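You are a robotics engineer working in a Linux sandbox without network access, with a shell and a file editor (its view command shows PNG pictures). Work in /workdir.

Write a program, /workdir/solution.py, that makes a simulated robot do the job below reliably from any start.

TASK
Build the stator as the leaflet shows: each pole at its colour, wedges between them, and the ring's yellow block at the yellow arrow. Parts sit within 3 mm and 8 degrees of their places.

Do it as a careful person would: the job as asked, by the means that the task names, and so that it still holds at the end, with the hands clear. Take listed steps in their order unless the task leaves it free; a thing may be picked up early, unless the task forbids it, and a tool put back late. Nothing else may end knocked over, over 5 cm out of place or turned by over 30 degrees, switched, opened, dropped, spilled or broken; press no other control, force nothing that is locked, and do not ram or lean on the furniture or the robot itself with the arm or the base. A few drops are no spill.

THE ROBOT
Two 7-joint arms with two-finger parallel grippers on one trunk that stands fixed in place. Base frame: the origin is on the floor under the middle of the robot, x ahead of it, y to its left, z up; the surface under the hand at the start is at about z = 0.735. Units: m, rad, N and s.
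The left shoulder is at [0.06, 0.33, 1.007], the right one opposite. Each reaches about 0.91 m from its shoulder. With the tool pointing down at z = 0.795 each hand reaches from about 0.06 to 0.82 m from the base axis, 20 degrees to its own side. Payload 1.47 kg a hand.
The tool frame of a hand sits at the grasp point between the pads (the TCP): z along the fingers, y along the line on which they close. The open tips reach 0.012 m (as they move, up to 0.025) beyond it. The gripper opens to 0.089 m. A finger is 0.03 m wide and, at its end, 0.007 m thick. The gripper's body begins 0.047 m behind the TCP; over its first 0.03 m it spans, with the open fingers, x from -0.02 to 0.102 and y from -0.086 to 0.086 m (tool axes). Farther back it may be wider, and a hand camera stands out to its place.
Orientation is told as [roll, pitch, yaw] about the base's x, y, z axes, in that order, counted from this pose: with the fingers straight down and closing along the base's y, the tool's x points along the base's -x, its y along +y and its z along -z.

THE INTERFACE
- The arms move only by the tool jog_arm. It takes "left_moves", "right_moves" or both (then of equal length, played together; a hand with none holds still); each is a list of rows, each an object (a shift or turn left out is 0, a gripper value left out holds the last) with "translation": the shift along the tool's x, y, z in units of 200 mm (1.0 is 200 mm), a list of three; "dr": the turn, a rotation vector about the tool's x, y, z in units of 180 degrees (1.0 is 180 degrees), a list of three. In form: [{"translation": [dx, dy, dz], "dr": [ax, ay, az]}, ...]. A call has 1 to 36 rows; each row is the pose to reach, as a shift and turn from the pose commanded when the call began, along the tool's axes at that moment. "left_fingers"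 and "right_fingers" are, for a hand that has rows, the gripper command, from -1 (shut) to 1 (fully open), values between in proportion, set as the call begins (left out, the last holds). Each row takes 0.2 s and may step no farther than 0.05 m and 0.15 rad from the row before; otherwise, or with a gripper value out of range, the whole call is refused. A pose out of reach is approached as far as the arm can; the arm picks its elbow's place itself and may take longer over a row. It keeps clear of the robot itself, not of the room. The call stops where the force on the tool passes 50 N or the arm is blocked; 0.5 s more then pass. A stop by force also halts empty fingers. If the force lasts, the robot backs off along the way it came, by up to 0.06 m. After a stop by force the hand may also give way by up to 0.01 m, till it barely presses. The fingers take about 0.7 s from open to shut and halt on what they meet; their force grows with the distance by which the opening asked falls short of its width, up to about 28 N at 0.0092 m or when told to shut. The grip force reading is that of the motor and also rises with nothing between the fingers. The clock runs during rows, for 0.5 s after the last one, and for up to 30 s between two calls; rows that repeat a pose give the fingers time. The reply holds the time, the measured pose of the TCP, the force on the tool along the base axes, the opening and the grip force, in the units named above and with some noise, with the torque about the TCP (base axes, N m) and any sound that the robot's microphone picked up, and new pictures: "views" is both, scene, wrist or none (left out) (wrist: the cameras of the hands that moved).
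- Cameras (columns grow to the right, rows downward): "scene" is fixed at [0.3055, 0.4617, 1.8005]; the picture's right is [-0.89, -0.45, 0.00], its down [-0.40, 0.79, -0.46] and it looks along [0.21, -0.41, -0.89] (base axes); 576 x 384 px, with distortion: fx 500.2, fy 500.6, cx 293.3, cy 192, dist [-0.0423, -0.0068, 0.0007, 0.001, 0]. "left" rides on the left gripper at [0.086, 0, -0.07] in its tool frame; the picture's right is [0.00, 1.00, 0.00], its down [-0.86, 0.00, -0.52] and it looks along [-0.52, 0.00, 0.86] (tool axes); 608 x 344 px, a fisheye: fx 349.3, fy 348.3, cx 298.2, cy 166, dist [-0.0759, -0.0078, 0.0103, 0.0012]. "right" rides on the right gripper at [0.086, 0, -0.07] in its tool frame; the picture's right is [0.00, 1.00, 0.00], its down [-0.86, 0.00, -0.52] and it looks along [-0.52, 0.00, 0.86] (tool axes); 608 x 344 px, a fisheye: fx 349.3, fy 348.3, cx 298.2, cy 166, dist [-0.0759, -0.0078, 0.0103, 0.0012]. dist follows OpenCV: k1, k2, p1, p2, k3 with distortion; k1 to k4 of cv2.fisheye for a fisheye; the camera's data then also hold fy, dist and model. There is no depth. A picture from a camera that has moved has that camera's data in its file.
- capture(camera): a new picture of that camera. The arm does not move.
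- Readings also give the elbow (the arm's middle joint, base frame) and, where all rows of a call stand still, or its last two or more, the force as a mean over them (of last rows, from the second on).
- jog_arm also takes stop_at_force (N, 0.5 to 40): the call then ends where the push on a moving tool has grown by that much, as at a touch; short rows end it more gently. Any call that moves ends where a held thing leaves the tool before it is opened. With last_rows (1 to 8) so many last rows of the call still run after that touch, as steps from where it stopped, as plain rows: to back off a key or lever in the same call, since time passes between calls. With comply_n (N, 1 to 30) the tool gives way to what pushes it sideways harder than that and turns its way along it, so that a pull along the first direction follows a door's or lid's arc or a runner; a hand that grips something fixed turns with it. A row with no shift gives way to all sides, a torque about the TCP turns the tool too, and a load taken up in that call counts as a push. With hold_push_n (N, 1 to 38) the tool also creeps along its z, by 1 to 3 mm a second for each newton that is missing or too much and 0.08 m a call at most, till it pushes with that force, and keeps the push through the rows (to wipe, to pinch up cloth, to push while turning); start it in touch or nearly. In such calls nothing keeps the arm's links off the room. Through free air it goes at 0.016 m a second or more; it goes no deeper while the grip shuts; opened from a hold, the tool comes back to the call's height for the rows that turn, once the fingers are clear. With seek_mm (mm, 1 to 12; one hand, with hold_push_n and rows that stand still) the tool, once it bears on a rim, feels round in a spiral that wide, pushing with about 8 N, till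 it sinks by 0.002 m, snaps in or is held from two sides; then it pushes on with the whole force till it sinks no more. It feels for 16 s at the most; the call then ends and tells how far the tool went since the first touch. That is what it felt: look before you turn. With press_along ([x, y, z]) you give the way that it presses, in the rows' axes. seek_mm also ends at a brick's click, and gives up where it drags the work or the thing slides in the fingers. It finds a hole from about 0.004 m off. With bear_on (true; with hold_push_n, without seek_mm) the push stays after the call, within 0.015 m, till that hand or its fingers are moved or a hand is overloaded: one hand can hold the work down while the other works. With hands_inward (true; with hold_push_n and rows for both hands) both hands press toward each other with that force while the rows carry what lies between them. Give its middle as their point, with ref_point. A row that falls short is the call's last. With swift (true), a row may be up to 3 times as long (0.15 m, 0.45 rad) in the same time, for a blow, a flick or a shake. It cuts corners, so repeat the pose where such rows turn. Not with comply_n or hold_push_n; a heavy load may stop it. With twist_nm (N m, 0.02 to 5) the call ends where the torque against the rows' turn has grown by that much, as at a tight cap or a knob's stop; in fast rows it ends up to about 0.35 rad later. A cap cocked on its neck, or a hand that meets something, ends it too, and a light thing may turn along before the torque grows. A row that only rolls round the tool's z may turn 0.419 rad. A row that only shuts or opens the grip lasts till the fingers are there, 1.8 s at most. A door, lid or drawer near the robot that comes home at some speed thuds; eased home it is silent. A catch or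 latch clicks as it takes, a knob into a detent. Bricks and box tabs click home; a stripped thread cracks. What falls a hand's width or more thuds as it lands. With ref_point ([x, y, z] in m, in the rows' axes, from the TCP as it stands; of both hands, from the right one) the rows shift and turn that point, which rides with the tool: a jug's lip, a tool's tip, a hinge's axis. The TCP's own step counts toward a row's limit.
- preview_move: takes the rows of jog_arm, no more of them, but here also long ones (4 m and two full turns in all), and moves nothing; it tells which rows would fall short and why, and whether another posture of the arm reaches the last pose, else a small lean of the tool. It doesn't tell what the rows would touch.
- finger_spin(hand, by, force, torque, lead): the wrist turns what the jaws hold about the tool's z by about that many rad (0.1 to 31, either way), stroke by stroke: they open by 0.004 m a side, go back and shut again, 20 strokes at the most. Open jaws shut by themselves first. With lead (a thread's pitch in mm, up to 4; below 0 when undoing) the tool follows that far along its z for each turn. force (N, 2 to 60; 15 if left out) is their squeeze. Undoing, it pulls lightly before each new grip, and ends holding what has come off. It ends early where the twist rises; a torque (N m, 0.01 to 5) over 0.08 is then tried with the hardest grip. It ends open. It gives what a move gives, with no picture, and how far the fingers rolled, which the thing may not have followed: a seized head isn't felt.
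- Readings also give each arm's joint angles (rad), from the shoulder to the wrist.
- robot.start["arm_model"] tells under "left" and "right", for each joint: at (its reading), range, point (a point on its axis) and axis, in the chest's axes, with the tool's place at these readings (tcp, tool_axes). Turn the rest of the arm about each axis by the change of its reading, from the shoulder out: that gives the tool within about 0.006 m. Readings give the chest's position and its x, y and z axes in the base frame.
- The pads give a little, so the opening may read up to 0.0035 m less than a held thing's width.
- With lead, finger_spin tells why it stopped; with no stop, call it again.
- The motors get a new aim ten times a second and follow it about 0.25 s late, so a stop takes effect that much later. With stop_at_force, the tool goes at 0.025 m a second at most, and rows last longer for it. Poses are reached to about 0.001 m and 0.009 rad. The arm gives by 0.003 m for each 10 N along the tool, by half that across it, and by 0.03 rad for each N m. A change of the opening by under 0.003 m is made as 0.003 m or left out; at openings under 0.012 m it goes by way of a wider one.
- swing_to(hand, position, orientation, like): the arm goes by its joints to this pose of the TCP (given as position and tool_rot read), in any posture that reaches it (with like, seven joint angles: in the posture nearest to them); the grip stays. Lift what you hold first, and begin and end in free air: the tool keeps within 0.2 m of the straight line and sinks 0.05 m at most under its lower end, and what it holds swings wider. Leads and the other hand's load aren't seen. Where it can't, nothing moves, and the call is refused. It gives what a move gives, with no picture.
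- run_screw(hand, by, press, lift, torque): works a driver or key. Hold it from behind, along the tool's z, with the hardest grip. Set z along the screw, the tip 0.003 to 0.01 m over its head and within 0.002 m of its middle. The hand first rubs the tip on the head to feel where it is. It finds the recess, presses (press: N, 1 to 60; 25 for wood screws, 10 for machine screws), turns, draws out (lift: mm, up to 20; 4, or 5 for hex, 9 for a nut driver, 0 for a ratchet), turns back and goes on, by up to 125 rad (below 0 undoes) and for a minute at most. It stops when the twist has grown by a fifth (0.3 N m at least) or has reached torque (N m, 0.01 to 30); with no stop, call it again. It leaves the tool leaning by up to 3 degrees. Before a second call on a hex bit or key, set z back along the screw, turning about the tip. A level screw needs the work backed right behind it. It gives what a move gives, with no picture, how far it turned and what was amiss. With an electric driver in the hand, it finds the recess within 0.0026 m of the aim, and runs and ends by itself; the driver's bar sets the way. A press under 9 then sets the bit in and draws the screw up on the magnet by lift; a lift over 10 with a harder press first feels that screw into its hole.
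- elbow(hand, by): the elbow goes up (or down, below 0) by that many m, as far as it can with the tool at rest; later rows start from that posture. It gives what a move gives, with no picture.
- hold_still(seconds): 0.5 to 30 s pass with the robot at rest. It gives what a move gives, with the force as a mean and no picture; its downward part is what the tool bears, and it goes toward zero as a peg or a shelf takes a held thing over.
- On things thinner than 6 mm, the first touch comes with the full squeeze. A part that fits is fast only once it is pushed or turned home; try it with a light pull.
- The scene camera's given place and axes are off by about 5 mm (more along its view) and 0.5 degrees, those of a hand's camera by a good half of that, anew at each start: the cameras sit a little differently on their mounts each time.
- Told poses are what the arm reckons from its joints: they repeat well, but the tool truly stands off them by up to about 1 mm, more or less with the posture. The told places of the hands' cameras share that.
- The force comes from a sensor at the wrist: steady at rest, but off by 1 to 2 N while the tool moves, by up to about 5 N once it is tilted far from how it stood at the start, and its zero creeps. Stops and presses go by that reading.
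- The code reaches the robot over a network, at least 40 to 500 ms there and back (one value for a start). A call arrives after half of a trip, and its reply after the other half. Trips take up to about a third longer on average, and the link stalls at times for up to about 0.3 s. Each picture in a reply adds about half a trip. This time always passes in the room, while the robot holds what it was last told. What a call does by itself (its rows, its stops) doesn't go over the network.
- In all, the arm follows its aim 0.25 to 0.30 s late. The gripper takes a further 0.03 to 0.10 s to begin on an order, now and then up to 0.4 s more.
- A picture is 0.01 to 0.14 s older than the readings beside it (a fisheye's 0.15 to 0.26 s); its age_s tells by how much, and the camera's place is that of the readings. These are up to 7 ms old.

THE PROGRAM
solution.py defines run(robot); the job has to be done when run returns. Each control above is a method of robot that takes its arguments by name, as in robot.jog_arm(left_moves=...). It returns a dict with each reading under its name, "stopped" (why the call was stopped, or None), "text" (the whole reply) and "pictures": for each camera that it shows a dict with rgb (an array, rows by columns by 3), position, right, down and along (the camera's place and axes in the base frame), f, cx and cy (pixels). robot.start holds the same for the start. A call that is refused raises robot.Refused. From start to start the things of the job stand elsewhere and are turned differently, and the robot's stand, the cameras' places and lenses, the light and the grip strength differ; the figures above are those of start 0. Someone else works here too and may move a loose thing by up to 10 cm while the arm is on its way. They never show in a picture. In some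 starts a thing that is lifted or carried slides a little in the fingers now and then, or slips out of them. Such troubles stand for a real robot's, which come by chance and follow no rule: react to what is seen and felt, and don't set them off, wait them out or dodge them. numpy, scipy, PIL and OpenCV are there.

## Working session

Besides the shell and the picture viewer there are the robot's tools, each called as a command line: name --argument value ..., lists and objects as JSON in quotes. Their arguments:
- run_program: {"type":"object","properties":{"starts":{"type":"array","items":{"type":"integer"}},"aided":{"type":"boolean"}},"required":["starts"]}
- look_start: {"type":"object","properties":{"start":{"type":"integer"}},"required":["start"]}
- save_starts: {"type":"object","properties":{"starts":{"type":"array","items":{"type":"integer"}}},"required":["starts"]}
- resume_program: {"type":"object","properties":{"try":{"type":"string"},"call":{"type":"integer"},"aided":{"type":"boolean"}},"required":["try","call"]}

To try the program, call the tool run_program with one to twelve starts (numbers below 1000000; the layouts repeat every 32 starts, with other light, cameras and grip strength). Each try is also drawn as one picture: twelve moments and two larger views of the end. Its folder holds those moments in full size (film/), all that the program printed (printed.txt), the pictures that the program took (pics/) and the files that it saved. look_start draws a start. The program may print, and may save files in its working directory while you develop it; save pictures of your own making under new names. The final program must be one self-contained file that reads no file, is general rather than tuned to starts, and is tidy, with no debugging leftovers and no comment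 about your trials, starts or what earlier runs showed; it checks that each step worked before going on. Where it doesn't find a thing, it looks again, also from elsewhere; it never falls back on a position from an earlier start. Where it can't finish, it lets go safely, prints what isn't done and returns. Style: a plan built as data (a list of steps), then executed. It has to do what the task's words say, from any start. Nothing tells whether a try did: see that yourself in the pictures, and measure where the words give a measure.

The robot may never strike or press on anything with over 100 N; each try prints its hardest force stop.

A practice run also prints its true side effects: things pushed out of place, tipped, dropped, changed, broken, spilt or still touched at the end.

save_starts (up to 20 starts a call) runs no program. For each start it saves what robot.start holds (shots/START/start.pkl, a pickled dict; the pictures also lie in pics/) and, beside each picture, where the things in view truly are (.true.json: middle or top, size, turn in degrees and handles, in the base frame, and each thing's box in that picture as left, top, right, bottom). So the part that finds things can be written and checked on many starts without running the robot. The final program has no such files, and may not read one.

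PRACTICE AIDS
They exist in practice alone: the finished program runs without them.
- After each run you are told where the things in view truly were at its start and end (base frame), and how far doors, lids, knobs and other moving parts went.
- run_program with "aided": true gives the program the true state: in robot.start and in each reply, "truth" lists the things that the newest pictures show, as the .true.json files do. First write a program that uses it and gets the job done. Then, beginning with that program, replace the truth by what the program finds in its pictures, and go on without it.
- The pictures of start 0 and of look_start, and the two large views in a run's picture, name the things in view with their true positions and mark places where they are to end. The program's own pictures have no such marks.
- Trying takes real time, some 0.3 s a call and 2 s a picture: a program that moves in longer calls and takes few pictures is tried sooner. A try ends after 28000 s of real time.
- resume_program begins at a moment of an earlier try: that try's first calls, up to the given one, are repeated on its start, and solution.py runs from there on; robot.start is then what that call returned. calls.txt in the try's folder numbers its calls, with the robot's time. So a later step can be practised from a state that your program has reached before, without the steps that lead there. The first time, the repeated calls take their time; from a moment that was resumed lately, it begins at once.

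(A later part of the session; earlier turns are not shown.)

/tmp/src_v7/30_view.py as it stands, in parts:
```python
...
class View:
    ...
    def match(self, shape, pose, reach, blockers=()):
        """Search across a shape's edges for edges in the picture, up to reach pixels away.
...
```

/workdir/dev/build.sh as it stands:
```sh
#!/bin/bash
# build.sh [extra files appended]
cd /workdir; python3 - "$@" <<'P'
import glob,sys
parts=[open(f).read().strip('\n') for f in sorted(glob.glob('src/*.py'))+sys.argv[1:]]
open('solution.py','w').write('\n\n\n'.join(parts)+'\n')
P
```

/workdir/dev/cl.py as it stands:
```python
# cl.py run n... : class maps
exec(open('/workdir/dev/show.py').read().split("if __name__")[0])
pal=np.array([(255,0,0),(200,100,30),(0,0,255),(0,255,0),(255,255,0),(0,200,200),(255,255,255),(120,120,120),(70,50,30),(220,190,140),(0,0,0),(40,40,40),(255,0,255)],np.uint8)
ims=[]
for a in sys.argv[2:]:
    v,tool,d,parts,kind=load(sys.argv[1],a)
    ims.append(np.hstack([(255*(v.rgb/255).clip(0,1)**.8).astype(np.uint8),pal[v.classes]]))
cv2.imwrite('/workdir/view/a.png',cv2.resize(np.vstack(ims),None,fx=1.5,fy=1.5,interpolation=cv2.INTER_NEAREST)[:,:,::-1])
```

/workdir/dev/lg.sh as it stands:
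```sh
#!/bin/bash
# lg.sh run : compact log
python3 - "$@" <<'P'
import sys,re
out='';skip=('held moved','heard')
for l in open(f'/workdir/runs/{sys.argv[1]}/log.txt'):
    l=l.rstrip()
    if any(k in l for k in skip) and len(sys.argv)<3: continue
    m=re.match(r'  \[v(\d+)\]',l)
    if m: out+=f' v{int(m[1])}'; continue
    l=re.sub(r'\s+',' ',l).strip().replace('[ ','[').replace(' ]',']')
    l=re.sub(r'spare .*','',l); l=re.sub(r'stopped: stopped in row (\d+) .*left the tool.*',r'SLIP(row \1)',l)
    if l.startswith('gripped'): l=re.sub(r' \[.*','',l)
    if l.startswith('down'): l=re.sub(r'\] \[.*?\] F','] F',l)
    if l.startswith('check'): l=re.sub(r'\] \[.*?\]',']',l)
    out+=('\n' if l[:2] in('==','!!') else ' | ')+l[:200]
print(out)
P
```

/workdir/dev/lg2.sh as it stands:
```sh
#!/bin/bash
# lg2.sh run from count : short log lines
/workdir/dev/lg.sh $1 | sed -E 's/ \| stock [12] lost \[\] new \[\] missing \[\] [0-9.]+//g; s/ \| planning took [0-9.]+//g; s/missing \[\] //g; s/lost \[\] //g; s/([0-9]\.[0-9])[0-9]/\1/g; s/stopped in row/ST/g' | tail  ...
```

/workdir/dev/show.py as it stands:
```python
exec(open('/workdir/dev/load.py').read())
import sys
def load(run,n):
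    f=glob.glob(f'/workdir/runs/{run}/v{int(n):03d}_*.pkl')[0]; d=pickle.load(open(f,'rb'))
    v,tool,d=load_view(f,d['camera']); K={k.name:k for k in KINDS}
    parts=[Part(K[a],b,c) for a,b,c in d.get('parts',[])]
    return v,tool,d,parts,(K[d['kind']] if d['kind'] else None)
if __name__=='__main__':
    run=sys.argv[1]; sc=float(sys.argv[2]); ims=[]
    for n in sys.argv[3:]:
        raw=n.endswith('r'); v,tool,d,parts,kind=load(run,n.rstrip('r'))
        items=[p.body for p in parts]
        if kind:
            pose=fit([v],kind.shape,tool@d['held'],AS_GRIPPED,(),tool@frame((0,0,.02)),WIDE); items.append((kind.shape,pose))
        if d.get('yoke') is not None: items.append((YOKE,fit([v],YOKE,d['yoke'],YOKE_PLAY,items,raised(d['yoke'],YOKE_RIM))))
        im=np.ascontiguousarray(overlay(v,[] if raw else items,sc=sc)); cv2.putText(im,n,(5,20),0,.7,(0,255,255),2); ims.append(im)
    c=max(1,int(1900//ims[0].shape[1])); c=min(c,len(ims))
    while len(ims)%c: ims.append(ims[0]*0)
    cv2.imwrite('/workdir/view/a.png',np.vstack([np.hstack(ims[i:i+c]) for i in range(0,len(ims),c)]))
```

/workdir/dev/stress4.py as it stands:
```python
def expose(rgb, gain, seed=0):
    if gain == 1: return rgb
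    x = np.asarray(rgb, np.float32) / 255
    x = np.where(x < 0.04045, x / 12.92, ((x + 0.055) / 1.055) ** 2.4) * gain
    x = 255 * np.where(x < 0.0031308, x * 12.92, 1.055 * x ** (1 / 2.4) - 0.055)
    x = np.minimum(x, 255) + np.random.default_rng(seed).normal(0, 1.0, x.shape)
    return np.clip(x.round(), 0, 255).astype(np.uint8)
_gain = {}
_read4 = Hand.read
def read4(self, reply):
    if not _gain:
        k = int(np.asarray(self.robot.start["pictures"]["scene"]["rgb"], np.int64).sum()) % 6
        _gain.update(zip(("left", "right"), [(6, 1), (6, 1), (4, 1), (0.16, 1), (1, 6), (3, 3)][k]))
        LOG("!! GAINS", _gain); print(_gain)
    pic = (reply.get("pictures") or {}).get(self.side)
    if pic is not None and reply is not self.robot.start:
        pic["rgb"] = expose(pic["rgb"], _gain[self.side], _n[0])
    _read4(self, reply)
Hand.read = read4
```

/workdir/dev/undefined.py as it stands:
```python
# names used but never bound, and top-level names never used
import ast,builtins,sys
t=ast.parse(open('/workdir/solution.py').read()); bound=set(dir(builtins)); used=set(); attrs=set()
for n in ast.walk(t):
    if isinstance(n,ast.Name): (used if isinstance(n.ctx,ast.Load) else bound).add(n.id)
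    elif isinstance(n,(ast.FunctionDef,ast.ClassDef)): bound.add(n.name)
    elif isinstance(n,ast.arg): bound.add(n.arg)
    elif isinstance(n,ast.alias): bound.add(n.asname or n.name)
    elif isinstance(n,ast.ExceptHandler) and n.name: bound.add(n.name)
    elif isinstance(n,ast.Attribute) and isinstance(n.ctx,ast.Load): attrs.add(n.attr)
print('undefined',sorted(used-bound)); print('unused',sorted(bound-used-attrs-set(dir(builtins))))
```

```bash
cd /workdir && cat dev/tr.py; echo ------; cat dev/t5.py | head -40; echo -----; tail -n 15 /tmp/tr_1.txt
```

```text
# tr.py [cases] : regression of the stereo search on fallen parts
exec(open('/workdir/dev/show.py').read().split("if __name__")[0])
from multiprocessing import Pool
CASES="""012_5:48,49 012_6:60,61 012_7:23,24 012_9:25,26 014_10:81,82 014_10:157,158 014_23:26,27 014_8:11,12 014_8:45,46 014_8:63,64 014_9:50,51 014_9:75,76 015_11:69,70 015_14:70,71 015_6:60,61 020_215:27,28 020_215:46,47 020_215:95,96 020_220:32,33 020_220:34,35 020_220:44,45 020_220:46,47 020_220:50,51 020_221:33,34 020_222:80,81 020_222:82,83 020_222:84,85 020_222:86,87 020_224:31,32 020_226:54,55 020_226:56,57 020_226:60,61 020_226:62,63""".split()
def one(a):
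    run,ns=a.split(':'); run=f'{run.split("_")[0]}_start{run.split("_")[1]}'; L=[load(run,n) for n in ns.split(',')]
    views=[l[0] for l in L]; yoke=L[0][2]['yoke']
    parts=[p for p in L[0][3] if p.seat is not None or (tilt_of(p.pose)<0.1 and norm((p.middle-yoke[:3,3])[:2])>0.1 and abs(p.pose[2,3]-BOARD_Z)<0.012)]
    n=len(parts); t=time.time(); Search(views,yoke,parts).run(); out=[]
    for p in parts[n:]:
        if p.upright and abs(p.pose[2,3]-BOARD_Z)<0.004: continue
        bl=[(YOKE,yoke)]+[q.body for q in parts if q is not p]
        pen=max(-s.distance(place(inv(w),p.corners)).min() for s,w in bl+[(FIXTURES,yoke)])
        out.append(f"{p.kind.name} {(p.middle*1000).round().astype(int).tolist()} {np.degrees(tilt_of(p.pose)):.0f} m{best_fit(views,p.kind,[p.pose],bl)[0]:.2f} pen{pen*1000:.0f}")
    return f"{a} {'; '.join(out)} t{time.time()-t:.0f}"
with Pool(2) as pool:
    for r in pool.imap(one,sys.argv[1:] or CASES): print(r,flush=True)
------
exec(open('/workdir/dev/load.py').read())
import json,sys
for s in map(int,sys.argv[1:] or range(32)):
    class R: start=pickle.load(open(f'shots/{s}/start.pkl','rb'))
    things={}
    for f in glob.glob(f'shots/{s}/pics/*.true.json'):
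        for t in json.load(open(f))['things']: things[t['name'],tuple(t['centre'])]=t
    yoke,parts=truth_parts(things.values())
    if len(parts)<13: print(s,'only',len(parts))
    if yoke is None: yoke=frame([p for p in parts if p.kind is RING][0].pose[:3,3]-(0.07,-0.215,0.01))
    hands=[Hand(R,x,parts) for x in('left','right')]; out=[]; t=time.time()
    for kind in [RED,RED,WHITE,WHITE,BLUE,BLUE]+[WEDGE]*6+[RING]:
        for k in range(3):
            m=next_move(hands,yoke,parts,kind,None)
            if m is None: out.append('NONE'); break
            hands.sort(key=lambda h:h is not m.hand)
            sp=min(m.hand.reach(raised(p@m.grip.tool,CLEAR_Z-p[2,3]))[0] for p in (m.part.pose,m.target))
            out.append(f"{m.hand.side[0]}{np.degrees(np.arccos(-m.grip.tool[2,2])):.0f}"+(f"({sp/MM:.0f})" if sp<.025 else '')+('*' if m.seat is None else ''))
            m.part.seat=m.seat; m.part.pose=m.target if m.seat is None else yoke@kind.seats[m.seat]
            if m.seat is not None: break
    print(s,yoke[:2,3].round(2),' '.join(out),round(time.time()-t))
-----
020_220:32,33 wedge [658, -70, 792] 27 m0.73 pen-0 t16
020_220:34,35 wedge [658, -69, 793] 27 m0.76 pen-1 t16
020_220:44,45 wedge [657, -71, 792] 26 m0.75 pen-0 t12
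020_220:46,47 wedge [654, -68, 797] 29 m0.68 pen0 t8
020_220:50,51 wedge [658, -69, 791] 27 m0.75 pen0 t11
020_221:33,34 blue pole [734, -84, 817] 60 m0.66 pen-0 t18
020_222:80,81 wedge [694, -49, 788] 41 m0.85 pen1 t11
020_222:82,83 wedge [690, -48, 792] 45 m0.49 pen2 t12
020_222:84,85 wedge [694, -50, 788] 41 m0.83 pen0 t11
020_222:86,87 wedge [699, -52, 794] 94 m0.71 pen2 t4
020_224:31,32 white pole [617, 49, 798] 29 m0.67 pen-0 t22
020_226:54,55  t11
020_226:56,57 wedge [590, -57, 789] 43 m0.82 pen0 t10
020_226:60,61 wedge [585, -63, 787] 55 m0.65 pen3 t11
020_226:62,63 wedge [599, -54, 784] 48 m0.71 pen3 t6
```

```bash
cd /workdir && export OMP_NUM_THREADS=1; timeout 570 python dev/tr.py > /tmp/tr_2.txt 2>&1; diff <(sed 's/ t[0-9]*$//' /tmp/tr_1.txt) <(sed 's/ t[0-9]*$//' /tmp/tr_2.txt); wc -l /tmp/tr_2.txt
```

```text
33 /tmp/tr_2.txt
```

```bash
cd /workdir && export OMP_NUM_THREADS=1; (timeout 560 python dev/t5.py $(seq 0 15) > /tmp/a.txt 2>&1 & timeout 560 python dev/t5.py $(seq 16 31) > /tmp/b.txt 2>&1; wait); cat /tmp/a.txt /tmp/b.txt
```

```text
0 [0.6  0.05] l0 l10 l0 l0 l0 l10 l0 l0 l20 l0 l20 l30 r0 2
1 [0.65 0.  ] l0 l20 l20 l10 l0 l20 l20 l20 r0 r0 r20 r40 r0 4
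2 [ 0.6  -0.05] l0 l20 l10 l10 l10 r10 r0 r0 r0 r0 r0 r0 r0 2
3 [ 0.6  -0.05] l0 l10 l10 l20 l0 l20 l20 l20 l30 r0 r0 r0 r0 2
4 [ 0.65 -0.05] l10 l30 l20 l30 l10 l20 l20 l30 r0 r0 r20 r30 r0 5
5 [ 0.6 -0.1] l10 l30 l10 l30 l10 l20 l20 r0 r0 r0 r0 r0 r0 3
6 [ 0.7 -0.1] r20 l40 l30 l20* r30 r30 r40 r0 r0 r20 r20 r30 r40(23) r0 5
7 [0.65 0.1 ] l0 l10 l0 l30 l0 l10 l0 l0 l20 l20 l20 r20 r10 2
8 [0.6 0. ] l0 l10 l0 l10 l10 l0(25) l0 l20 l20 l30 r0 r0 r0 2
9 [0.65 0.1 ] l0 l10 l10 l10 l10 l30 l0 l0 l20 l20 l20 r20 r10 2
10 [0.6 0. ] l10 l10 l0 l10 l10 l10 l0 l20 l20 l30 r0 r0 r0 2
11 [0.65 0.1 ] l0 l10 l0 l20 l10 l30 l0 l0 l20 l20 l20 r20 r10 2
12 [0.6 0. ] l0 l10 l10 l10 l10 l0(25) l0 l20 l20 l30 r0 r0 r0 2
13 [0.65 0.1 ] l0 l10 l10 l20 l10 l30 l0 l0 l20 l20 l20 r20 r10 2
14 [0.6 0. ] l0 l10 l10 l10 l0 l10 l0 l20 l20 l30 r0 r0 r0 2
15 [0.65 0.  ] l10 l20 l10 l20 l10 l0* l20 l20 l20 r0 r0 r20 r40 r0 7
16 [ 0.7  -0.05] l20 l40(22) l20 l30 l20 l0* l30 l30 r0 r20 r20 r20 r40(17) r10 21
17 [0.6 0. ] l10 l10 l0 l10 l10 l10 l0 l20 l20 l30 r0 r0 r0 2
18 [ 0.7  -0.05] l30 l30 l40 l10* l30 l20 l30 l30 r0 r20 r20 r20 r40(16) r10 21
19 [0.65 0.  ] l10 l20 l20 l10 l10 l0* l20 l20 l20 r0 r0 r20 r40 r0 7
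20 [0.65 0.  ] l10 l20 l20 l10 l10 l0* l20 l20 l20 r0 r0 r20 r40 r0 7
21 [ 0.6  -0.05] l0 l20 l0 l20 l10 r10 r0 r0 r0 r0 r0 r0 r0 2
22 [0.65 0.1 ] l0 l30 l0 l20 l0 l10 l0 l0 l20 l20 l20 r20 r10 2
23 [ 0.65 -0.1 ] l20 r40 l20 l40 l10 l0* l30 l30 r0 r0 r0 r0 r20 r0 7
24 [0.6 0. ] l0 l10 l0 l10 l0 l10 l0 l20 l20 l30 r0 r0 r0 2
25 [0.65 0.05] l0 l10 l10 l10 l10 l0* l10 l20 l0 l20 l30 l30 r20 r10 7
26 [0.6 0. ] l0 l10 l0 l10 l10 l0(25) l0 l20 l20 l30 r0 r0 r0 2
27 [ 0.6  -0.05] l0 l20 l10 l20 l0 l20 l20 l20 l30 r0 r0 r0 r0 2
28 [ 0.65 -0.05] l10 l30 l20 l30 l10 l20 l20 l30 r0 r0 r20 r30 r0 4
29 [ 0.7  -0.05] l30 l30 l20 l30 l20 l30 l30 r0 r20 r20 r20 r40(16) r10 18
30 [ 0.7  -0.05] l40 l40(22) l30 l10* l30 l20 l0* l30 l30 r0 r20 r20 r20 r40(16) r10 22
31 [0.6 0. ] l0 l10 l0 l10 l10 l10 l0 l20 l20 l30 r0 r0 r0 2
```

```bash
cd /workdir && dev/lg2.sh 034_start3083 1 40 330; echo 'TRIES = 3' > /tmp/tries.py; dev/build.sh dev/debug.py dev/stress4.py /tmp/tries.py; python dev/undefined.py
```

```text
!! GAINS {'left': 0.1, 'right': 1} v1 v2 v3 v4 v5 | stock 1 new 6 missing ['wedge', 'ring'] 1.2 v6 | stock 1 new [('wedge', [537, -111, 780], 0), ('wedge', [537, -173, 780], 0), ('wedge', [537, -50, 780], 0), ('wedge', [602, -173, 780], 0), ('wedge', [602, -49, 780], 0), ('wedge', [602, -112, v7 | sight 0.7
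== red pole left 1 0.2 lean 0.1 [567.6 266.5 784.9] tilt 0.1 gripcost 0.0 gap 6.0 -> [609.5 75.9 759.5] 0 | gripped 17.9 18.0 v8 | in hand 0.6 | down [-0.3 0.2 -0.3] F [0.5 -1.2 1.7] False  v9 | check [0. 0. 0.4] 0.6 v10 | sight 0.6
== red pole left 0 0.3 lean 10.1 [748. 265.5 785.] tilt 0.1 gripcost 0.0 gap 6.0 -> [694.1 124.9 759.4] 0 | gripped 17.9 18.0 | SLIP(row 3)
!! seat red pole 2 of 2: the red pole slipped out of the fingers [736.1 193.6 937.9] 77.9 v11 v12 v13 | stock 2 new [('red pole', [833, 175, 756], 90)] 60.5 v14 v15 | sight 0.6
== red pole left None 32.6 lean 50.0 [832.2 174.9 757.4] tilt 90.0 gripcost 7.7 gap 6.0 -> [618. 421.6 764.2] 90 | SLIP(row 2) | gripped 0.0 52.8
!! seat red pole 2 of 2: the fingers missed the red pole [822.4 187. 796.3] 134.1 v16 v17 v18 | weak 0.0 | stock 2 lost ['red pole'] new [('red pole', [831, 198, 755], 106)] 55.1 v19 v20 | sight 0.6
== red pole left None 28.7 lean 30.0 [830.6 198.1 753.2] tilt 98.1 gripcost 5.2 gap 6.0 -> [618.2 422. 763.] 90 | gripped 66.0 66.2 | SLIP(row 7)
!! seat red pole 2 of 2: the red pole slipped out of the fingers [772.4 270.7 893.5] 193.5 v21 v22 v23 | stock 2 new [('red pole', [720, 276, 763], 90)] 38.6 v24 v25 | sight 0.6
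== red pole left None 18.8 lean 15.0 [720.1 275.3 763.3] tilt 90.0 gripcost 1.2 gap 6.0 -> [559.9 407.6 763.] 90 | gripped 33.3 32.8 v26 | in hand 0.7 | set down [-0.2 -0. -0.] [0.4 0. -2.] v27 v28 | stock 2 new [('red pole', [542, 440, 762], 90)] 56.2 v29 v30 | sight 0.6
== red pole left None 9.5 lean 30.0 [541.7 440.1 763.4] tilt 89.9 gripcost 1.2 gap 6.0 -> [541.9 440.5 747.4] 0 | gripped 32.8 33.4 v31 | in hand 0.6 | set down [0.7 -0.7 0.2] [0.3 0.4 0.] v32 | sight 0.7
== red pole left 0 0.2 lean 9.9 [542.2 439.6 785.2] tilt 0.0 gripcost 0.0 gap 6.0 -> [694.1 124.9 759.4] 0 | gripped 17.9 18.0 v33 | in hand 0.7 | down [0.2 -0.1 -0.1] F [0.2 0.4 -0.2] True  v34 | check [0.4 -0. 1.2] 0.7 v35 | sight 0.7
== white pole left 0 0.2 lean 0.1 [656.5 341.9 785.] tilt 0.1 gripcost 0.0 gap 6.0 -> [651.8 149.3 759.4] 0 | gripped 17.9 18.0 v36 | in hand 0.6 | down [0.6 -0.5 36.] F [0.6 -0.1 -1.9] True  v37 | in hand 0.6 | down [0.7 -0.3 0.6] F [0.8 1.1 2.5] False  v38 | check [0.3 -0.2 0.8] 0.7 v39 | sight 0.6
== white pole left 1 0.8 lean 20.0 [766.2 351.3 784.5] tilt 0.1 gripcost 0.3 gap 6.0 -> [651.9 51.5 759.4] 0 | gripped 14.0 14.0 | SLIP(row 6)
!! seat white pole 2 of 2: the white pole slipped out of the fingers [811.4 220.4 939.1] 424.2 v40 v41 v42 | stock 2 new [('white pole', [849, 270, 772], 42)] 67.4 v43 v44 | sight 0.7
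== white pole left None 20.0 lean 50.0 [849.2 269.8 772.8] tilt 41.6 gripcost 1.9 gap 6.0 -> [560.6 408.1 763.] 90 | gripped 32.8 32.9 v45 | in hand 0.6 | set down [0.1 0.1 0.1] [0.5 0.6 -1.8] v46 v47 | stock 2 new [('white pole', [542, 440, 763], 90)] 28.5 v48 v49 | sight 0.8
== white pole left None 10.4 lean 50.0 [542. 440.5 763.1] tilt 90.0 gripcost 1.7 gap 6.0 -> [541.1 440.1 747.4] 0 | gripped 33.3 33.4 | stopped: stopped (left hand): the held thing left the tool; the commanded pose is now the measured one 562.2
!! seat white pole 2 of 2: the white pole slipped out of the fingers [538.4 446.2 938.9] 562.2 v50 v51 v52 | stock 2 new [] missing ['white pole'] 57.9 v53 | stock 1 new [] missing ['white pole'] 0.7 v54 | stock 1 new [] missing ['white pole'] 0.3 v55 v56 | stock 2 new [] missing ['white pole'] 73.9 v57 v58 | stock 2 new [('whit
== white pole left None 9.4 lean 29.9 [500. 378.5 763.] tilt 89.9 gripcost 1.2 gap 6.0 -> [541.9 440.5 747.4] 0 | gripped 33.3 33.4 v61 | in hand 0.6 | set down [0.3 -0.1 0.5] [0.6 0.2 0.3] v62 | sight 0.7
== white pole left 1 0.2 lean 0.2 [542. 440.1 785.2] tilt 0.2 gripcost 0.0 gap 6.0 -> [651.9 51.5 759.4] 0 | gripped 17.9 18.0 v63 | in hand 0.5 | down [0.2 0.4 0.7] F [-0.9 -0.9 3.1] False  v64 | check [-0. -0.3 0.6] 0.6 v65 | sight 0.6
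== blue pole left 0 0.2 lean 10.1 [654.9 265.4 784.5] tilt 0.1 gripcost 0.0 gap 6.0 -> [609.5 124.8 759.4] 0 | gripped 17.9 18.0 v66 | in hand 0.6 | down [-0.3 -0.2 -0.3] F [1.1 -0.1 2.1] False  v67 | check [-0.3 0.3 -0.] 0.6 v68 | sight 0.7
== blue pole left 1 1.9 lean 30.0 [565.3 340.2 784.8] tilt 0.1 gripcost 0.4 gap 6.0 -> [694.2 76. 759.4] 0 | gripped 14.0 14.0 | SLIP(row 3)
!! seat blue pole 2 of 2: the blue pole slipped out of the fingers [640.6 323.7 939.8] 789.8 v69 v70 v71 | stock 2 new [('blue pole', [544, 303, 763], 90)] 8.8 v72 v73 v74 v75 v76 | sight 0.7
== blue pole right None 11.3 lean 49.9 [544.1 303. 762.9] tilt 89.9 gripcost 1.7 gap 6.0 -> [542. 312.3 747.3] 0 | gripped 33.3 33.4 v77 | in hand 0.6 | set down [1. 0.1 0.] [-1.2 1. 0.3] v78 | sight 0.7
== blue pole left 1 0.2 lean 9.9 [542.8 312.9 784.8] tilt 0.0 gripcost 0.0 gap 6.0 -> [694.3 75.8 759.2] 0 | gripped 17.9 18.0 v79 | in hand 0.7 | down [0.2 -0.1 -0.1] F [-0.8 -0. 1.5] False  v80 | check [0. 0.1 0.6] 0.6 v81 | sight 0.7
== wedge left 3 0.2 lean 0.0 [537. -111.9 779.9] tilt 0.0 gripcost 0.0 gap 6.0 -> [602.6 100.2 775.3] 0 | gripped 16.1 15.6 v82 | in hand 0.6 | down [0.3 -0.6 16.1] F [-0. 0.5 -0.3] False  v83 | check [0.4 -0.2 0.] 0.7 v84 | sight 0.6
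== wedge left 4 0.4 lean 0.0 [536.6 -49. 779.9] tilt 0.0 gripcost 0.0 gap 6.0 -> [627.3 57.5 775.3] 0 | gripped 15.6 15.6 v85 | in hand 0.7 | down [-0.5 0.1 16.] F [-0.1 0.2 0.2] False  v86 | check [0.3 0.1 1.1] 0.6 v87 | sight 0.7
== wedge left 0 0.5 lean 20.0 [601.7 -49.6 779.9] tilt 0.0 gripcost 0.1 gap 6.0 -> [701.2 100.2 775.2] 0 | gripped 16.1 15.6 | SLIP(row 4)
!! seat wedge 3 of 6: the wedge slipped out of the fingers [688.2 5.8 934.4] 978.8 v88 v89 v90 | stock 2 new [('wedge', [653, -25, 780], 0)] 2.7 v91 | sight 0.7
== wedge left 1 0.4 lean 19.9 [601.7 -111.8 780.1] tilt 0.1 gripcost 0.1 gap 6.0 -> [676.6 142.9 775.2] 0 | gripped 15.6 15.6 v92 | in hand 0.6 | down [0.2 -0.3 16.2] F [0.5 -1.4 -0.] False  v93 | check [0.2 -0.1 0.9] 0.6 v94 | sight 0.6
== wedge left 0 0.6 lean 20.0 [537.1 -173.9 779.9] tilt 0.0 gripcost 0.1 gap 6.0 -> [701.2 100.2 775.2] 0 | gripped 15.6 15.6 v95 | in hand 0.7 | down [0.3 -0.1 15.7] F [0.4 -0.3 0.1] False  v96 | check [0.1 -0.1 0.2] 0.7 v97 | sight 0.6
== wedge left 2 0.4 lean 20.0 [652.3 -24.9 780.1] tilt 0.0 gripcost 0.1 gap 6.0 -> [627.3 142.9 775.3] 0 | gripped 15.6 15.6 v98 | in hand 0.6 | down [0.2 -0.6 15.7] F [-0.4 -0.1 0.2] False  v99 | check [0.3 0.1 -0.4] 0.7 v100 | sight 0.6
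== wedge right 5 0.4 lean 19.9 [601.3 -173.3 779.8] tilt 0.0 gripcost 0.1 gap 6.0 -> [676.6 57.5 775.2] 0 | gripped 16.1 15.6 | SLIP(row 4)
!! seat wedge 6 of 6: the wedge slipped out of the fingers [600.7 -173.7 934.1] 1086.0 v101 v102 v103 | stock 2 new [('wedge', [576, -220, 755], 91)] 7.6 v104 v105 | sight 0.8
== wedge right None 9.1 lean 29.1 [575.8 -219.6 756.3] tilt 89.1 gripcost 1.2 gap 6.0 -> [542.1 -154.9 747.4] 0 | gripped 18.5 22.9 v106 | in hand 0.7 | set down [0.2 0.3 0.5] [-1.6 -0.5 1.6] v107 | sight 0.7
== wedge right 5 0.4 lean 20.3 [540. -154.2 780.1] tilt 0.4 gripcost 0.1 gap 6.0 -> [676.6 57.5 775.2] 0 | gripped 15.6 15.6 v108 | in hand 0.6 | down [0.4 0.5 15.7] F [-0. -0.4 -0.5] False  v109 | check [-0.1 0. 1.3] 0.6 v110 | sight 0.8
== ring right 0 1.0 lean 9.9 [721.9 -114.7 766.] tilt 0.0 gripcost 0.1 gap 6.0 -> [652. 100.2 824.1] 0 | gripped 17.9 17.6 v111 | in hand 0.7 | down [0.5 -0. -0.] F [-0.8 -0.2 2.4] False  v112 | check [0.4 0.2 0.5] 0.7
undefined []
unused ['_']
```

```bash
cd /workdir && export OMP_NUM_THREADS=1; timeout 500 python dev/tr.py 034_3083:12,13 034_3083:17,18 034_3083:41,42 034_3083:14,15 034_3083:43,44 034_3083:19,20
```

```text
034_3083:12,13 red pole [833, 175, 756] 90 m0.63 pen1 t19
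034_3083:17,18 red pole [831, 198, 755] 106 m0.57 pen1 t20
034_3083:41,42 white pole [849, 270, 772] 42 m0.79 pen2 t24
034_3083:14,15 red pole [832, 175, 757] 90 m0.62 pen0 t20
034_3083:43,44  t35
034_3083:19,20 red pole [831, 198, 754] 92 m0.65 pen1 t9
```

```bash
cd /workdir && export OMP_NUM_THREADS=1; python dev/ts.py 034_3083:43,44; python dev/cl.py 034_start3083 43 44
```

```text
-- 034_3083:43,44 base 80.0 missing ['white pole']
white pole 8 0.58 0.11 (array([834., 514., 784.]), 0)
white pole 8 0.58 0.36 (array([859., 268., 780.]), 19)
white pole 8 0.58 0.28 (array([862., 274., 783.]), 0)
   patch 11681 [825. 581. 741.]
white pole 12 0.6399999999999999 0.07 (array([823., 562., 752.]), 90)
   patch 1193 [836. 272. 782.]
white pole 12 0.6399999999999999 0.23 (array([852., 296., 802.]), 90)
   patch 255 [856. 281. 838.]
white pole 12 0.6399999999999999 0.2 (array([852., 307., 858.]), 90)
   patch 11681 [825. 581. 741.]
   patch 11681 [825. 581. 741.]
white pole 21 0.45 0.05 (array([823., 561., 750.]), 90)
   patch 1193 [836. 272. 782.]
   patch 1193 [836. 272. 782.]
white pole 21 0.45 0.23 (array([852., 296., 802.]), 90)
t 34.3
```

View /workdir/view/a.png

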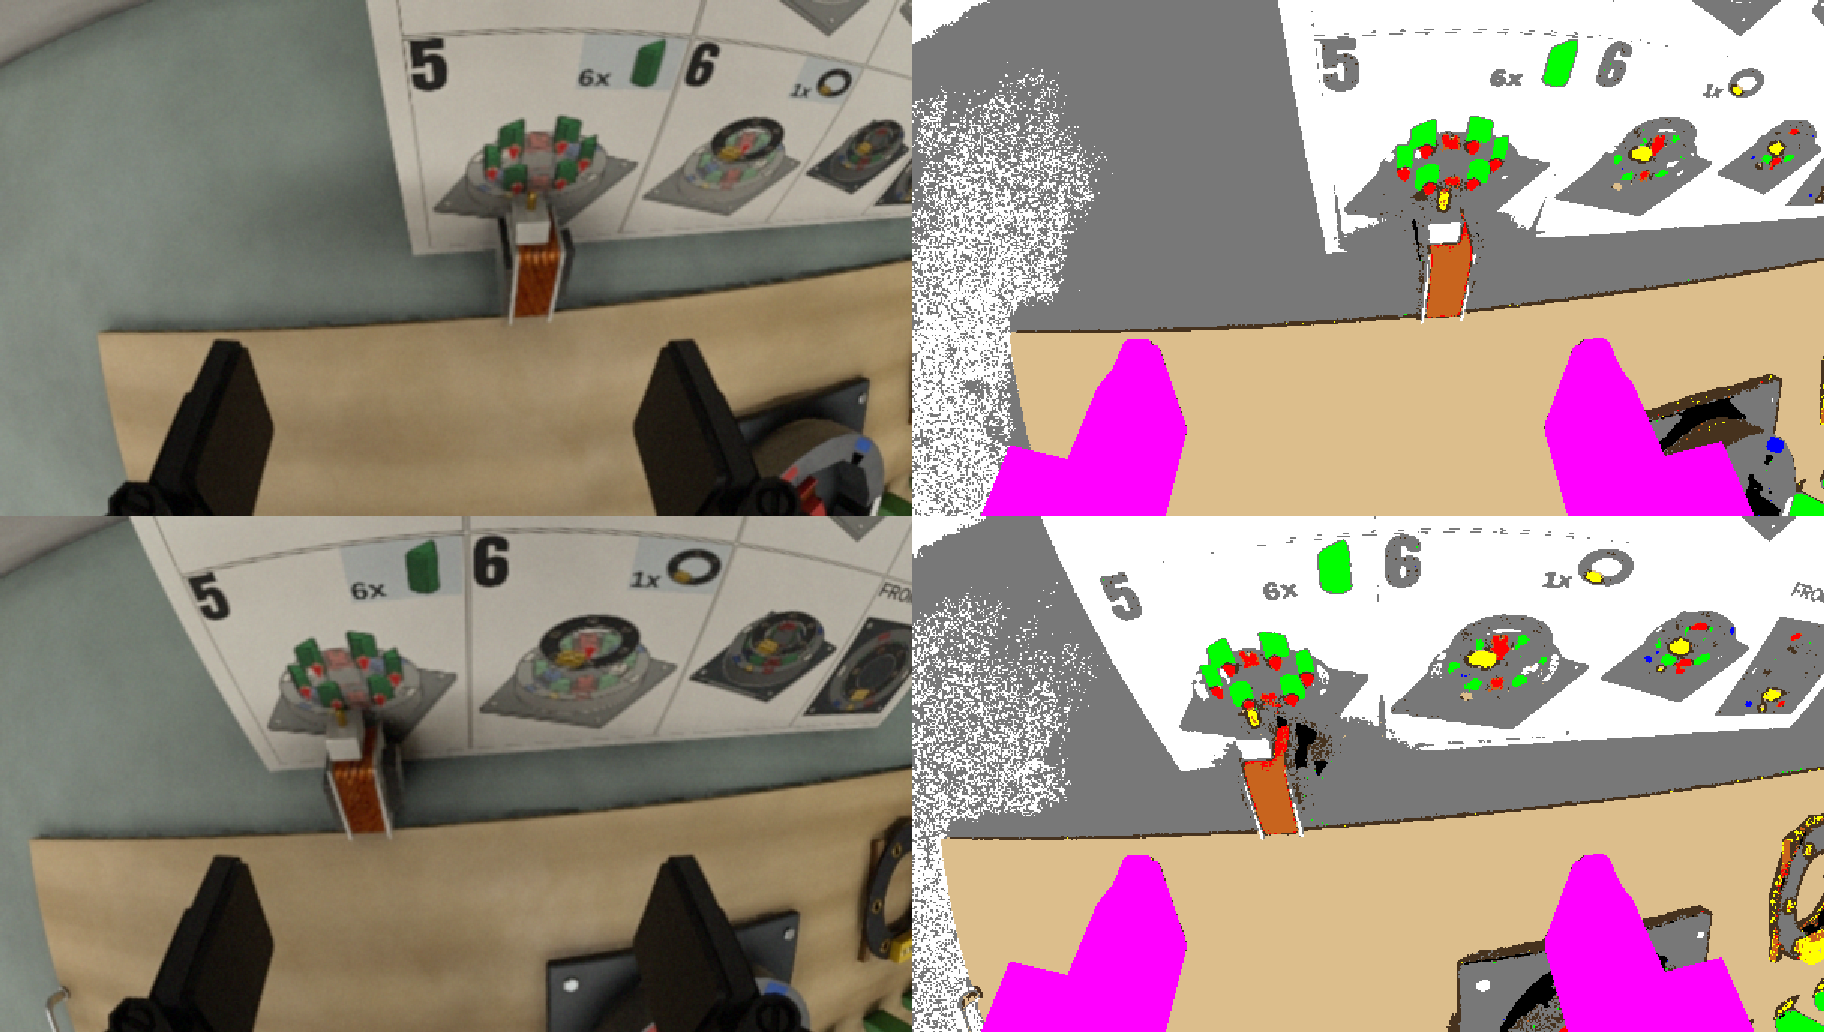

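run_program --starts '[3078,3088,3102,3090]'

```text
start 3078: the program ran to its end; ended at 850 s after 360 calls; force stops 0; side effects: none; picture: runs/035_start3078/film.png
truly, at the start (base frame, m): red wound pole middle [0.618, 0.065, 0.784], turned -90.0 degrees; green slot wedge middle [0.587, -0.25, 0.78], turned -90.0 degrees; white wound pole middle [0.707, 0.142, 0.784], turned 0.0 degrees; green slot wedge middle [0.587, -0.312, 0.78], turned -90.0 degrees; blue wound pole middle [0.626, 0.122, 0.784], turned -168.0 degrees; green slot wedge middle [0.587, -0.374, 0.78], turned -90.0 degrees; red wound pole middle [0.808, 0.052, 0.784], turned 137.0 degrees; green slot wedge middle [0.652, -0.25, 0.78], turned -90.0 degrees; white wound pole middle [0.797, 0.142, 0.784], turned 0.0 degrees; green slot wedge middle [0.652, -0.312, 0.78], turned -90.0 degrees; blue wound pole middle [0.723, 0.061, 0.784], turned -167.0 degrees; green slot wedge middle [0.652, -0.374, 0.78], turned -90.0 degrees; connection ring middle [0.772, -0.315, 0.767], turned -90.0 degrees; stator yoke middle [0.702, -0.1, 0.775], turned -90.0 degrees; stator kit board middle [0.702, -0.1, 0.757], turned -90.0 degrees
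truly, at the end (base frame, m): red wound pole middle [0.744, -0.076, 0.796], turned -60.0 degrees; green slot wedge middle [0.752, -0.1, 0.792], turned -90.0 degrees; white wound pole middle [0.702, -0.149, 0.796], turned -180.0 degrees; green slot wedge middle [0.652, -0.1, 0.792], turned 89.0 degrees; blue wound pole middle [0.66, -0.076, 0.796], turned 60.0 degrees; green slot wedge middle [0.677, -0.057, 0.792], turned 30.0 degrees; red wound pole middle [0.66, -0.124, 0.796], turned 120.0 degrees; green slot wedge middle [0.727, -0.143, 0.792], turned -150.0 degrees; white wound pole middle [0.702, -0.052, 0.796], turned -1.0 degrees; green slot wedge middle [0.677, -0.142, 0.792], turned 150.0 degrees; blue wound pole middle [0.744, -0.125, 0.796], turned -119.0 degrees; green slot wedge middle [0.727, -0.056, 0.792], turned -30.0 degrees; connection ring middle [0.702, -0.1, 0.835], turned -90.0 degrees
{'left': 6, 'right': 1}
seat red pole 2 of 2: the red pole doesn't go in
seat red pole 2 of 2: the red pole slipped out of the fingers
seat white pole 2 of 2: the white pole doesn't go in
seat blue pole 2 of 2: the blue pole slipped out of the fingers
The stator is built.

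start 3088: the program ran to its end; ended at 466 s after 233 calls; force stops 0; side effects: none; picture: runs/035_start3088/film.png
truly, at the start (base frame, m): red wound pole middle [0.618, 0.115, 0.784], turned -90.0 degrees; green slot wedge middle [0.587, -0.2, 0.78], turned -90.0 degrees; white wound pole middle [0.707, 0.192, 0.784], turned 0.0 degrees; green slot wedge middle [0.587, -0.262, 0.78], turned -90.0 degrees; blue wound pole middle [0.615, 0.19, 0.784], turned 90.0 degrees; green slot wedge middle [0.587, -0.324, 0.78], turned -90.0 degrees; red wound pole middle [0.798, 0.115, 0.784], turned -90.0 degrees; green slot wedge middle [0.652, -0.2, 0.78], turned -90.0 degrees; white wound pole middle [0.782, 0.199, 0.784], turned -179.0 degrees; green slot wedge middle [0.652, -0.262, 0.78], turned -90.0 degrees; blue wound pole middle [0.705, 0.115, 0.784], turned 90.0 degrees; green slot wedge middle [0.652, -0.324, 0.78], turned -90.0 degrees; connection ring middle [0.772, -0.265, 0.767], turned -90.0 degrees; stator yoke middle [0.702, -0.05, 0.775], turned -90.0 degrees
truly, at the end (base frame, m): red wound pole middle [0.66, -0.074, 0.796], turned 120.0 degrees; green slot wedge middle [0.727, -0.006, 0.792], turned -30.0 degrees; white wound pole middle [0.702, -0.001, 0.796], turned 0.0 degrees; green slot wedge middle [0.677, -0.093, 0.792], turned 150.0 degrees; blue wound pole middle [0.744, -0.074, 0.796], turned -120.0 degrees; green slot wedge middle [0.652, -0.05, 0.792], turned 90.0 degrees; red wound pole middle [0.744, -0.026, 0.796], turned -60.0 degrees; green slot wedge middle [0.752, -0.05, 0.792], turned -90.0 degrees; white wound pole middle [0.702, -0.098, 0.796], turned -180.0 degrees; green slot wedge middle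 [0.727, -0.093, 0.792], turned -150.0 degrees; blue wound pole middle [0.66, -0.026, 0.796], turned 60.0 degrees; green slot wedge middle [0.677, -0.007, 0.792], turned 30.0 degrees; connection ring middle [0.702, -0.05, 0.835], turned -90.0 degrees
{'left': 1, 'right': 6}
The stator is built.

start 3102: the program ran to its end; ended at 560 s after 253 calls; force stops 0; side effects: none; picture: runs/035_start3102/film.png
truly, at the start (base frame, m): red wound pole middle [0.6, 0.101, 0.784], turned 24.0 degrees; green slot wedge middle [0.587, -0.2, 0.78], turned -90.0 degrees; white wound pole middle [0.707, 0.192, 0.784], turned 0.0 degrees; green slot wedge middle [0.587, -0.262, 0.78], turned -90.0 degrees; blue wound pole middle [0.615, 0.19, 0.784], turned 90.0 degrees; green slot wedge middle [0.587, -0.324, 0.78], turned -90.0 degrees; red wound pole middle [0.798, 0.115, 0.784], turned -90.0 degrees; green slot wedge middle [0.652, -0.2, 0.78], turned -90.0 degrees; white wound pole middle [0.797, 0.192, 0.784], turned 0.0 degrees; green slot wedge middle [0.652, -0.262, 0.78], turned -90.0 degrees; blue wound pole middle [0.705, 0.115, 0.784], turned 90.0 degrees; green slot wedge middle [0.652, -0.324, 0.78], turned -90.0 degrees; connection ring middle [0.772, -0.265, 0.767], turned -90.0 degrees
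truly, at the end (base frame, m): red wound pole middle [0.661, -0.074, 0.796], turned 120.0 degrees; green slot wedge middle [0.727, -0.007, 0.792], turned -29.0 degrees; white wound pole middle [0.702, -0.098, 0.796], turned -180.0 degrees; green slot wedge middle [0.727, -0.093, 0.792], turned -150.0 degrees; blue wound pole middle [0.744, -0.074, 0.796], turned -120.0 degrees; green slot wedge middle [0.653, -0.05, 0.792], turned 90.0 degrees; red wound pole middle [0.744, -0.026, 0.796], turned -60.0 degrees; green slot wedge middle [0.751, -0.05, 0.792], turned -90.0 degrees; white wound pole middle [0.702, -0.001, 0.796], turned 0.0 degrees; green slot wedge middle [0.678, -0.093, 0.792], turned 150.0 degrees; blue wound pole middle [0.66, -0.026, 0.796], turned 60.0 degrees; green slot wedge middle [0.677, -0.007, 0.792], turned 31.0 degrees; connection ring middle [0.702, -0.049, 0.835], turned -90.0 degrees
{'left': 6, 'right': 1}
The stator is built.

start 3090: the program ran to its end; ended at 535 s after 250 calls; force stops 0; side effects: none; picture: runs/035_start3090/film.png
truly, at the start (base frame, m): red wound pole middle [0.618, 0.115, 0.784], turned -90.0 degrees; green slot wedge middle [0.587, -0.2, 0.78], turned -90.0 degrees; white wound pole middle [0.707, 0.192, 0.784], turned 0.0 degrees; green slot wedge middle [0.587, -0.262, 0.78], turned -90.0 degrees; blue wound pole middle [0.615, 0.19, 0.784], turned 90.0 degrees; green slot wedge middle [0.587, -0.324, 0.78], turned -90.0 degrees; red wound pole middle [0.803, 0.098, 0.784], turned 152.0 degrees; green slot wedge middle [0.652, -0.2, 0.78], turned -90.0 degrees; white wound pole middle [0.813, 0.186, 0.784], turned 68.0 degrees; green slot wedge middle [0.652, -0.262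, 0.78], turned -90.0 degrees; blue wound pole middle [0.721, 0.102, 0.784], turned -170.0 degrees; green slot wedge middle [0.652, -0.324, 0.78], turned -90.0 degrees; connection ring middle [0.772, -0.265, 0.767], turned -90.0 degrees
truly, at the end (base frame, m): red wound pole middle [0.743, -0.026, 0.796], turned -60.0 degrees; green slot wedge middle [0.727, -0.007, 0.792], turned -30.0 degrees; white wound pole middle [0.702, -0.001, 0.796], turned 0.0 degrees; green slot wedge middle [0.752, -0.05, 0.792], turned -90.0 degrees; blue wound pole middle [0.66, -0.026, 0.796], turned 59.0 degrees; green slot wedge middle [0.677, -0.008, 0.792], turned 29.0 degrees; red wound pole middle [0.66, -0.074, 0.796], turned 120.0 degrees; green slot wedge middle [0.727, -0.093, 0.792], turned -150.0 degrees; white wound pole middle [0.702, -0.098, 0.796], turned -179.0 degrees; green slot wedge middle [0.677, -0.093, 0.792], turned 150.0 degrees; blue wound pole middle [0.744, -0.074, 0.796], turned -121.0 degrees; green slot wedge middle [0.652, -0.051, 0.792], turned 90.0 degrees; connection ring middle [0.702, -0.05, 0.835], turned -90.0 degrees
{'left': 6, 'right': 1}
seat wedge 4 of 6: the wedge slipped out of the fingers
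The stator is built.
```

```bash
cd /workdir; dev/lg2.sh 035_start3078 1 16 1500
```

```text
!! GAINS {'left': 6, 'right': 1} v1 v2 v3 v4 v5 v6 v7 | stock 1 new 6 missing ['wedge', 'ring'] 0.9 v8 v9 v10 v11 | stock 1 new [('wedge', [587, -311, 780], 0), ('wedge', [588, -373, 780], 0), ('wedge', [588, -250, 780], 0), ('wedge', [653, -373, 780], 0), ('wedge', [652, -249, 780], 0), ('ring', [773, -314 v12 v13 | stock 2 new [('wedge', [652, -311, 779], 0)] 1.2 v14 | sight 0.7
== red pole right 0 0.5 lean 20.1 [618.6 65.6 785.2] tilt 0.1 gripcost 0.1 gap 6.0 -> [744.3 -75.1 759.3] 0 | gripped 18.0 18.0 v15 | in hand 0.6 | down [0.2 -0.7 -0.3] F [0.5 0.1 0.9] False  v16 | check [-0.3 -0.2 -0.4] 0.6 v17 | sight 0.7
== red pole left 1 1.6 lean 39.9 [809.1 53.3 785.2] tilt 0.0 gripcost 0.6 gap 6.0 -> [659.7 -124.1 759.4] 0 | gripped 13.9 14.0 v18 | in hand 0.6 | down [0.3 0.3 3.7] F [0.2 -0.2 0.1] True  v19 | in hand 0.7 | down [0.1 0.4 3.9] F [0.1 -0.3 -0.] True  v20 | in hand 0.7 | down [0.5 0.6 3.8] F [0.2 -0.3 -0.2] True  v21 | in hand 0.6 | down [0.2 0.2 3.9] F [-0.1 0.5 0.8] True  v22 | in hand 0.6 | down [-0. 0.4 3.6] F [-0.7 0. 0.2] True  v23 | in hand 0.6 | down [-0.4 0.7 3.8] F [0.6 -0.4 -0.] True 
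!! seat red pole 2 of 2: the red pole doesn't go in [661.8 -114.5 894.5] 172.2 v24 v25 v26 v27 | sight 0.5
== red pole left 1 3.6 lean 39.8 [808.6 53.5 789.1] tilt 0.1 gripcost 0.6 gap 6.0 -> [659.7 -124.1 759.4] 0 | gripped 13.9 14.0 | SLIP(row 1)
!! seat red pole 2 of 2: the red pole slipped out of the fingers [798.6 61.2 939.6] 225.6 v28 v29 v30 | stock 2 new [('red pole', [808, 54, 784], 0)] 1.0 v31 | sight 0.6
== red pole left 1 4.0 lean 29.9 [807.7 54.1 784.4] tilt 0.0 gripcost 0.4 gap 6.0 -> [659.7 -124.1 759.4] 0 | gripped 13.9 14.0 v32 | in hand 0.5 | down [0.5 0.1 35.5] F [-0. -0. -1.6] True  v33 | in hand 0.6 | down [0.1 -0.3 0.4] F [0.4 -0.9 0.8] False  v34 | check [-0.2 0.1 0.6] 0.6 v35 | sight 0.6
== white pole left 0 1.2 lean 30.0 [797.6 142.5 784.5] tilt 0.0 gripcost 0.4 gap 6.0 -> [702. -50.7 759.3] 0 | gripped 13.9 14.0 v36 | in hand 0.4 | down [-0.2 0.3 -1.3] F [-0.4 0.2 -1.] False  v37 | check [0.2 -0.2 1.3] 0.6 v38 | weak 0.2 | weak 0.4 | sight 0.6 | stock 1 lost ['blue pole', 'blue pole'] new [] missing ['blue pole'] 0.6
== white pole left None 6.9 lean 19.9 [707.9 142.3 784.1] tilt 0.0 gripcost 0.1 gap 6.0 -> [591.4 112.8 747.4] 0 | gripped 18.0 18.0 v39 | in hand 0.7 | set down [0.4 -0.2 3.7] [0.3 -0.1 -1.6] v40 | sight 0.5 | stock 1 new [('blue pole', [626, 123, 785], 0)] missing ['blue pole'] 0.4
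== white pole right 1 0.5 lean 20.0 [592. 113.4 788.4] tilt 0.0 gripcost 0.1 gap 6.0 -> [702. -148.5 759.4] 0 | gripped 18.0 18.0 v41 | in hand 0.5 | down [-0.8 0.5 3.1] F [-1.3 0.1 -0.2] True  v42 | in hand 0.6 | down [-1. -0.1 4.3] F [-1.3 0.4 -2.7] True  v43 | in hand 0.5 | down [-1.1 0.1 3.6] F [-1.3 -0.7 -0.7] True  v44 | in hand 0.5 | down [-1. -0.1 3.7] F [-1.7 2.3 -1.1] True  v45 | in hand 0.5 | down [-0.9 0. 3.4] F [-2.2 -1.3 0.2] True  v46 | in hand 0.5 | down [-1.3 0.3 3.4] F [-0.8 0.1 -0.1] True 
!! seat white pole 2 of 2: the white pole doesn't go in [701.8 -144.4 892.5] 423.4 v47 v48 v49 | stock 2 new [('blue pole', [723, 63, 782], 0)] 0.8 v50 | sight 0.6
== white pole right 1 0.8 lean 29.9 [592.2 113.3 788.] tilt 0.2 gripcost 0.2 gap 6.0 -> [702. -148.5 759.4] 0 | gripped 18.0 18.0 v51 | in hand 0.6 | down [-0.1 0.4 1.5] F [-0.9 -0.3 -0.7] True  v52 | check [0.1 0.1 0.9] 0.7 v53 | sight 0.6
== blue pole right 1 1.2 lean 29.9 [723.2 60.8 782.7] tilt 0.0 gripcost 0.4 gap 6.0 -> [744.3 -124. 759.3] 0 | gripped 13.9 14.0 v54 | in hand 0.5 | down [0.4 -0.2 -1.1] F [-0.5 -0.3 -1.] False  v55 | check [0.3 0.3 0.1] 0.6 v56 | sight 0.7
== blue pole right 0 1.2 lean 40.0 [626. 122.5 785.2] tilt 0.0 gripcost 0.4 gap 6.0 -> [659.7 -75.2 759.4] 0 | gripped 18.0 18.0 | SLIP(row 5)
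!! seat blue pole 2 of 2: the blue pole slipped out of the fingers [613.7 66.1 939.1] 540.6 v57 v58 v59 | stock 2 new [('blue pole', [619, 96, 785], 0)] 0.5 v60 | sight 0.6
```

```bash
cd /workdir && python - <<'E'
import glob,re,collections,numpy as np
H=collections.defaultdict(list)
for f in sorted(glob.glob('runs/0[12-3]*/log.txt')):
    kind=None;seq=[]
    for l in list(open(f))+['== end']:
        if l.startswith('=='):
            if seq:
                rel=16 if kind=='wedge' else 0
                for h,st in seq: H[kind].append(h-rel)
                if any(2.5<=h-rel<(12 if kind!='ring' else 8) for h,_ in seq): print(f[5:-8],kind,seq)
            kind='pole' if 'pole' in l else l.split()[1]; seq=[]
        m=re.match(r'\s+down \[\s*(\S+)\s+(\S+)\s+([^\]\s]+)\s*\].*(True|False)',l)
        if m: seq.append((float(m[3]),m[4][0]))
for k,v in H.items(): print(k,len(v),np.histogram(v,[-20,-2.5,-1,1,2,2.5,4,6,8,12,20,30,45,100])[0])
E
```

```text
010_start0 pole [(4.2, 'T'), (1.5, 'T')]
012_start5 pole [(4.2, 'T'), (-0.7, 'F')]
014_start10 pole [(2.7, 'T'), (1.8, 'T')]
014_start7 pole [(4.0, 'T'), (0.8, 'F')]
020_start215 pole [(4.3, 'T'), (-0.2, 'F')]
020_start221 pole [(3.3, 'T'), (3.1, 'T'), (3.1, 'T'), (3.3, 'T'), (2.9, 'T'), (2.6, 'T')]
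022_start290 pole [(4.1, 'T'), (0.3, 'F')]
026_start2069 pole [(3.3, 'T'), (0.0, 'T')]
026_start2070 pole [(4.7, 'T'), (0.6, 'T')]
035_start3078 pole [(3.7, 'T'), (3.9, 'T'), (3.8, 'T'), (3.9, 'T'), (3.6, 'T'), (3.8, 'T')]
035_start3078 pole [(3.1, 'T'), (4.3, 'T'), (3.6, 'T'), (3.7, 'T'), (3.4, 'T'), (3.4, 'T')]
pole 577 [  2  29 466  45   2  19   7   0   0   0   1   6   0]
wedge 473 [  0   0 455   5   0   0   0   0   0   0   3   8   2]
ring 68 [ 0  1 65  2  0  0  0  0  0  0  0  0  0]
```

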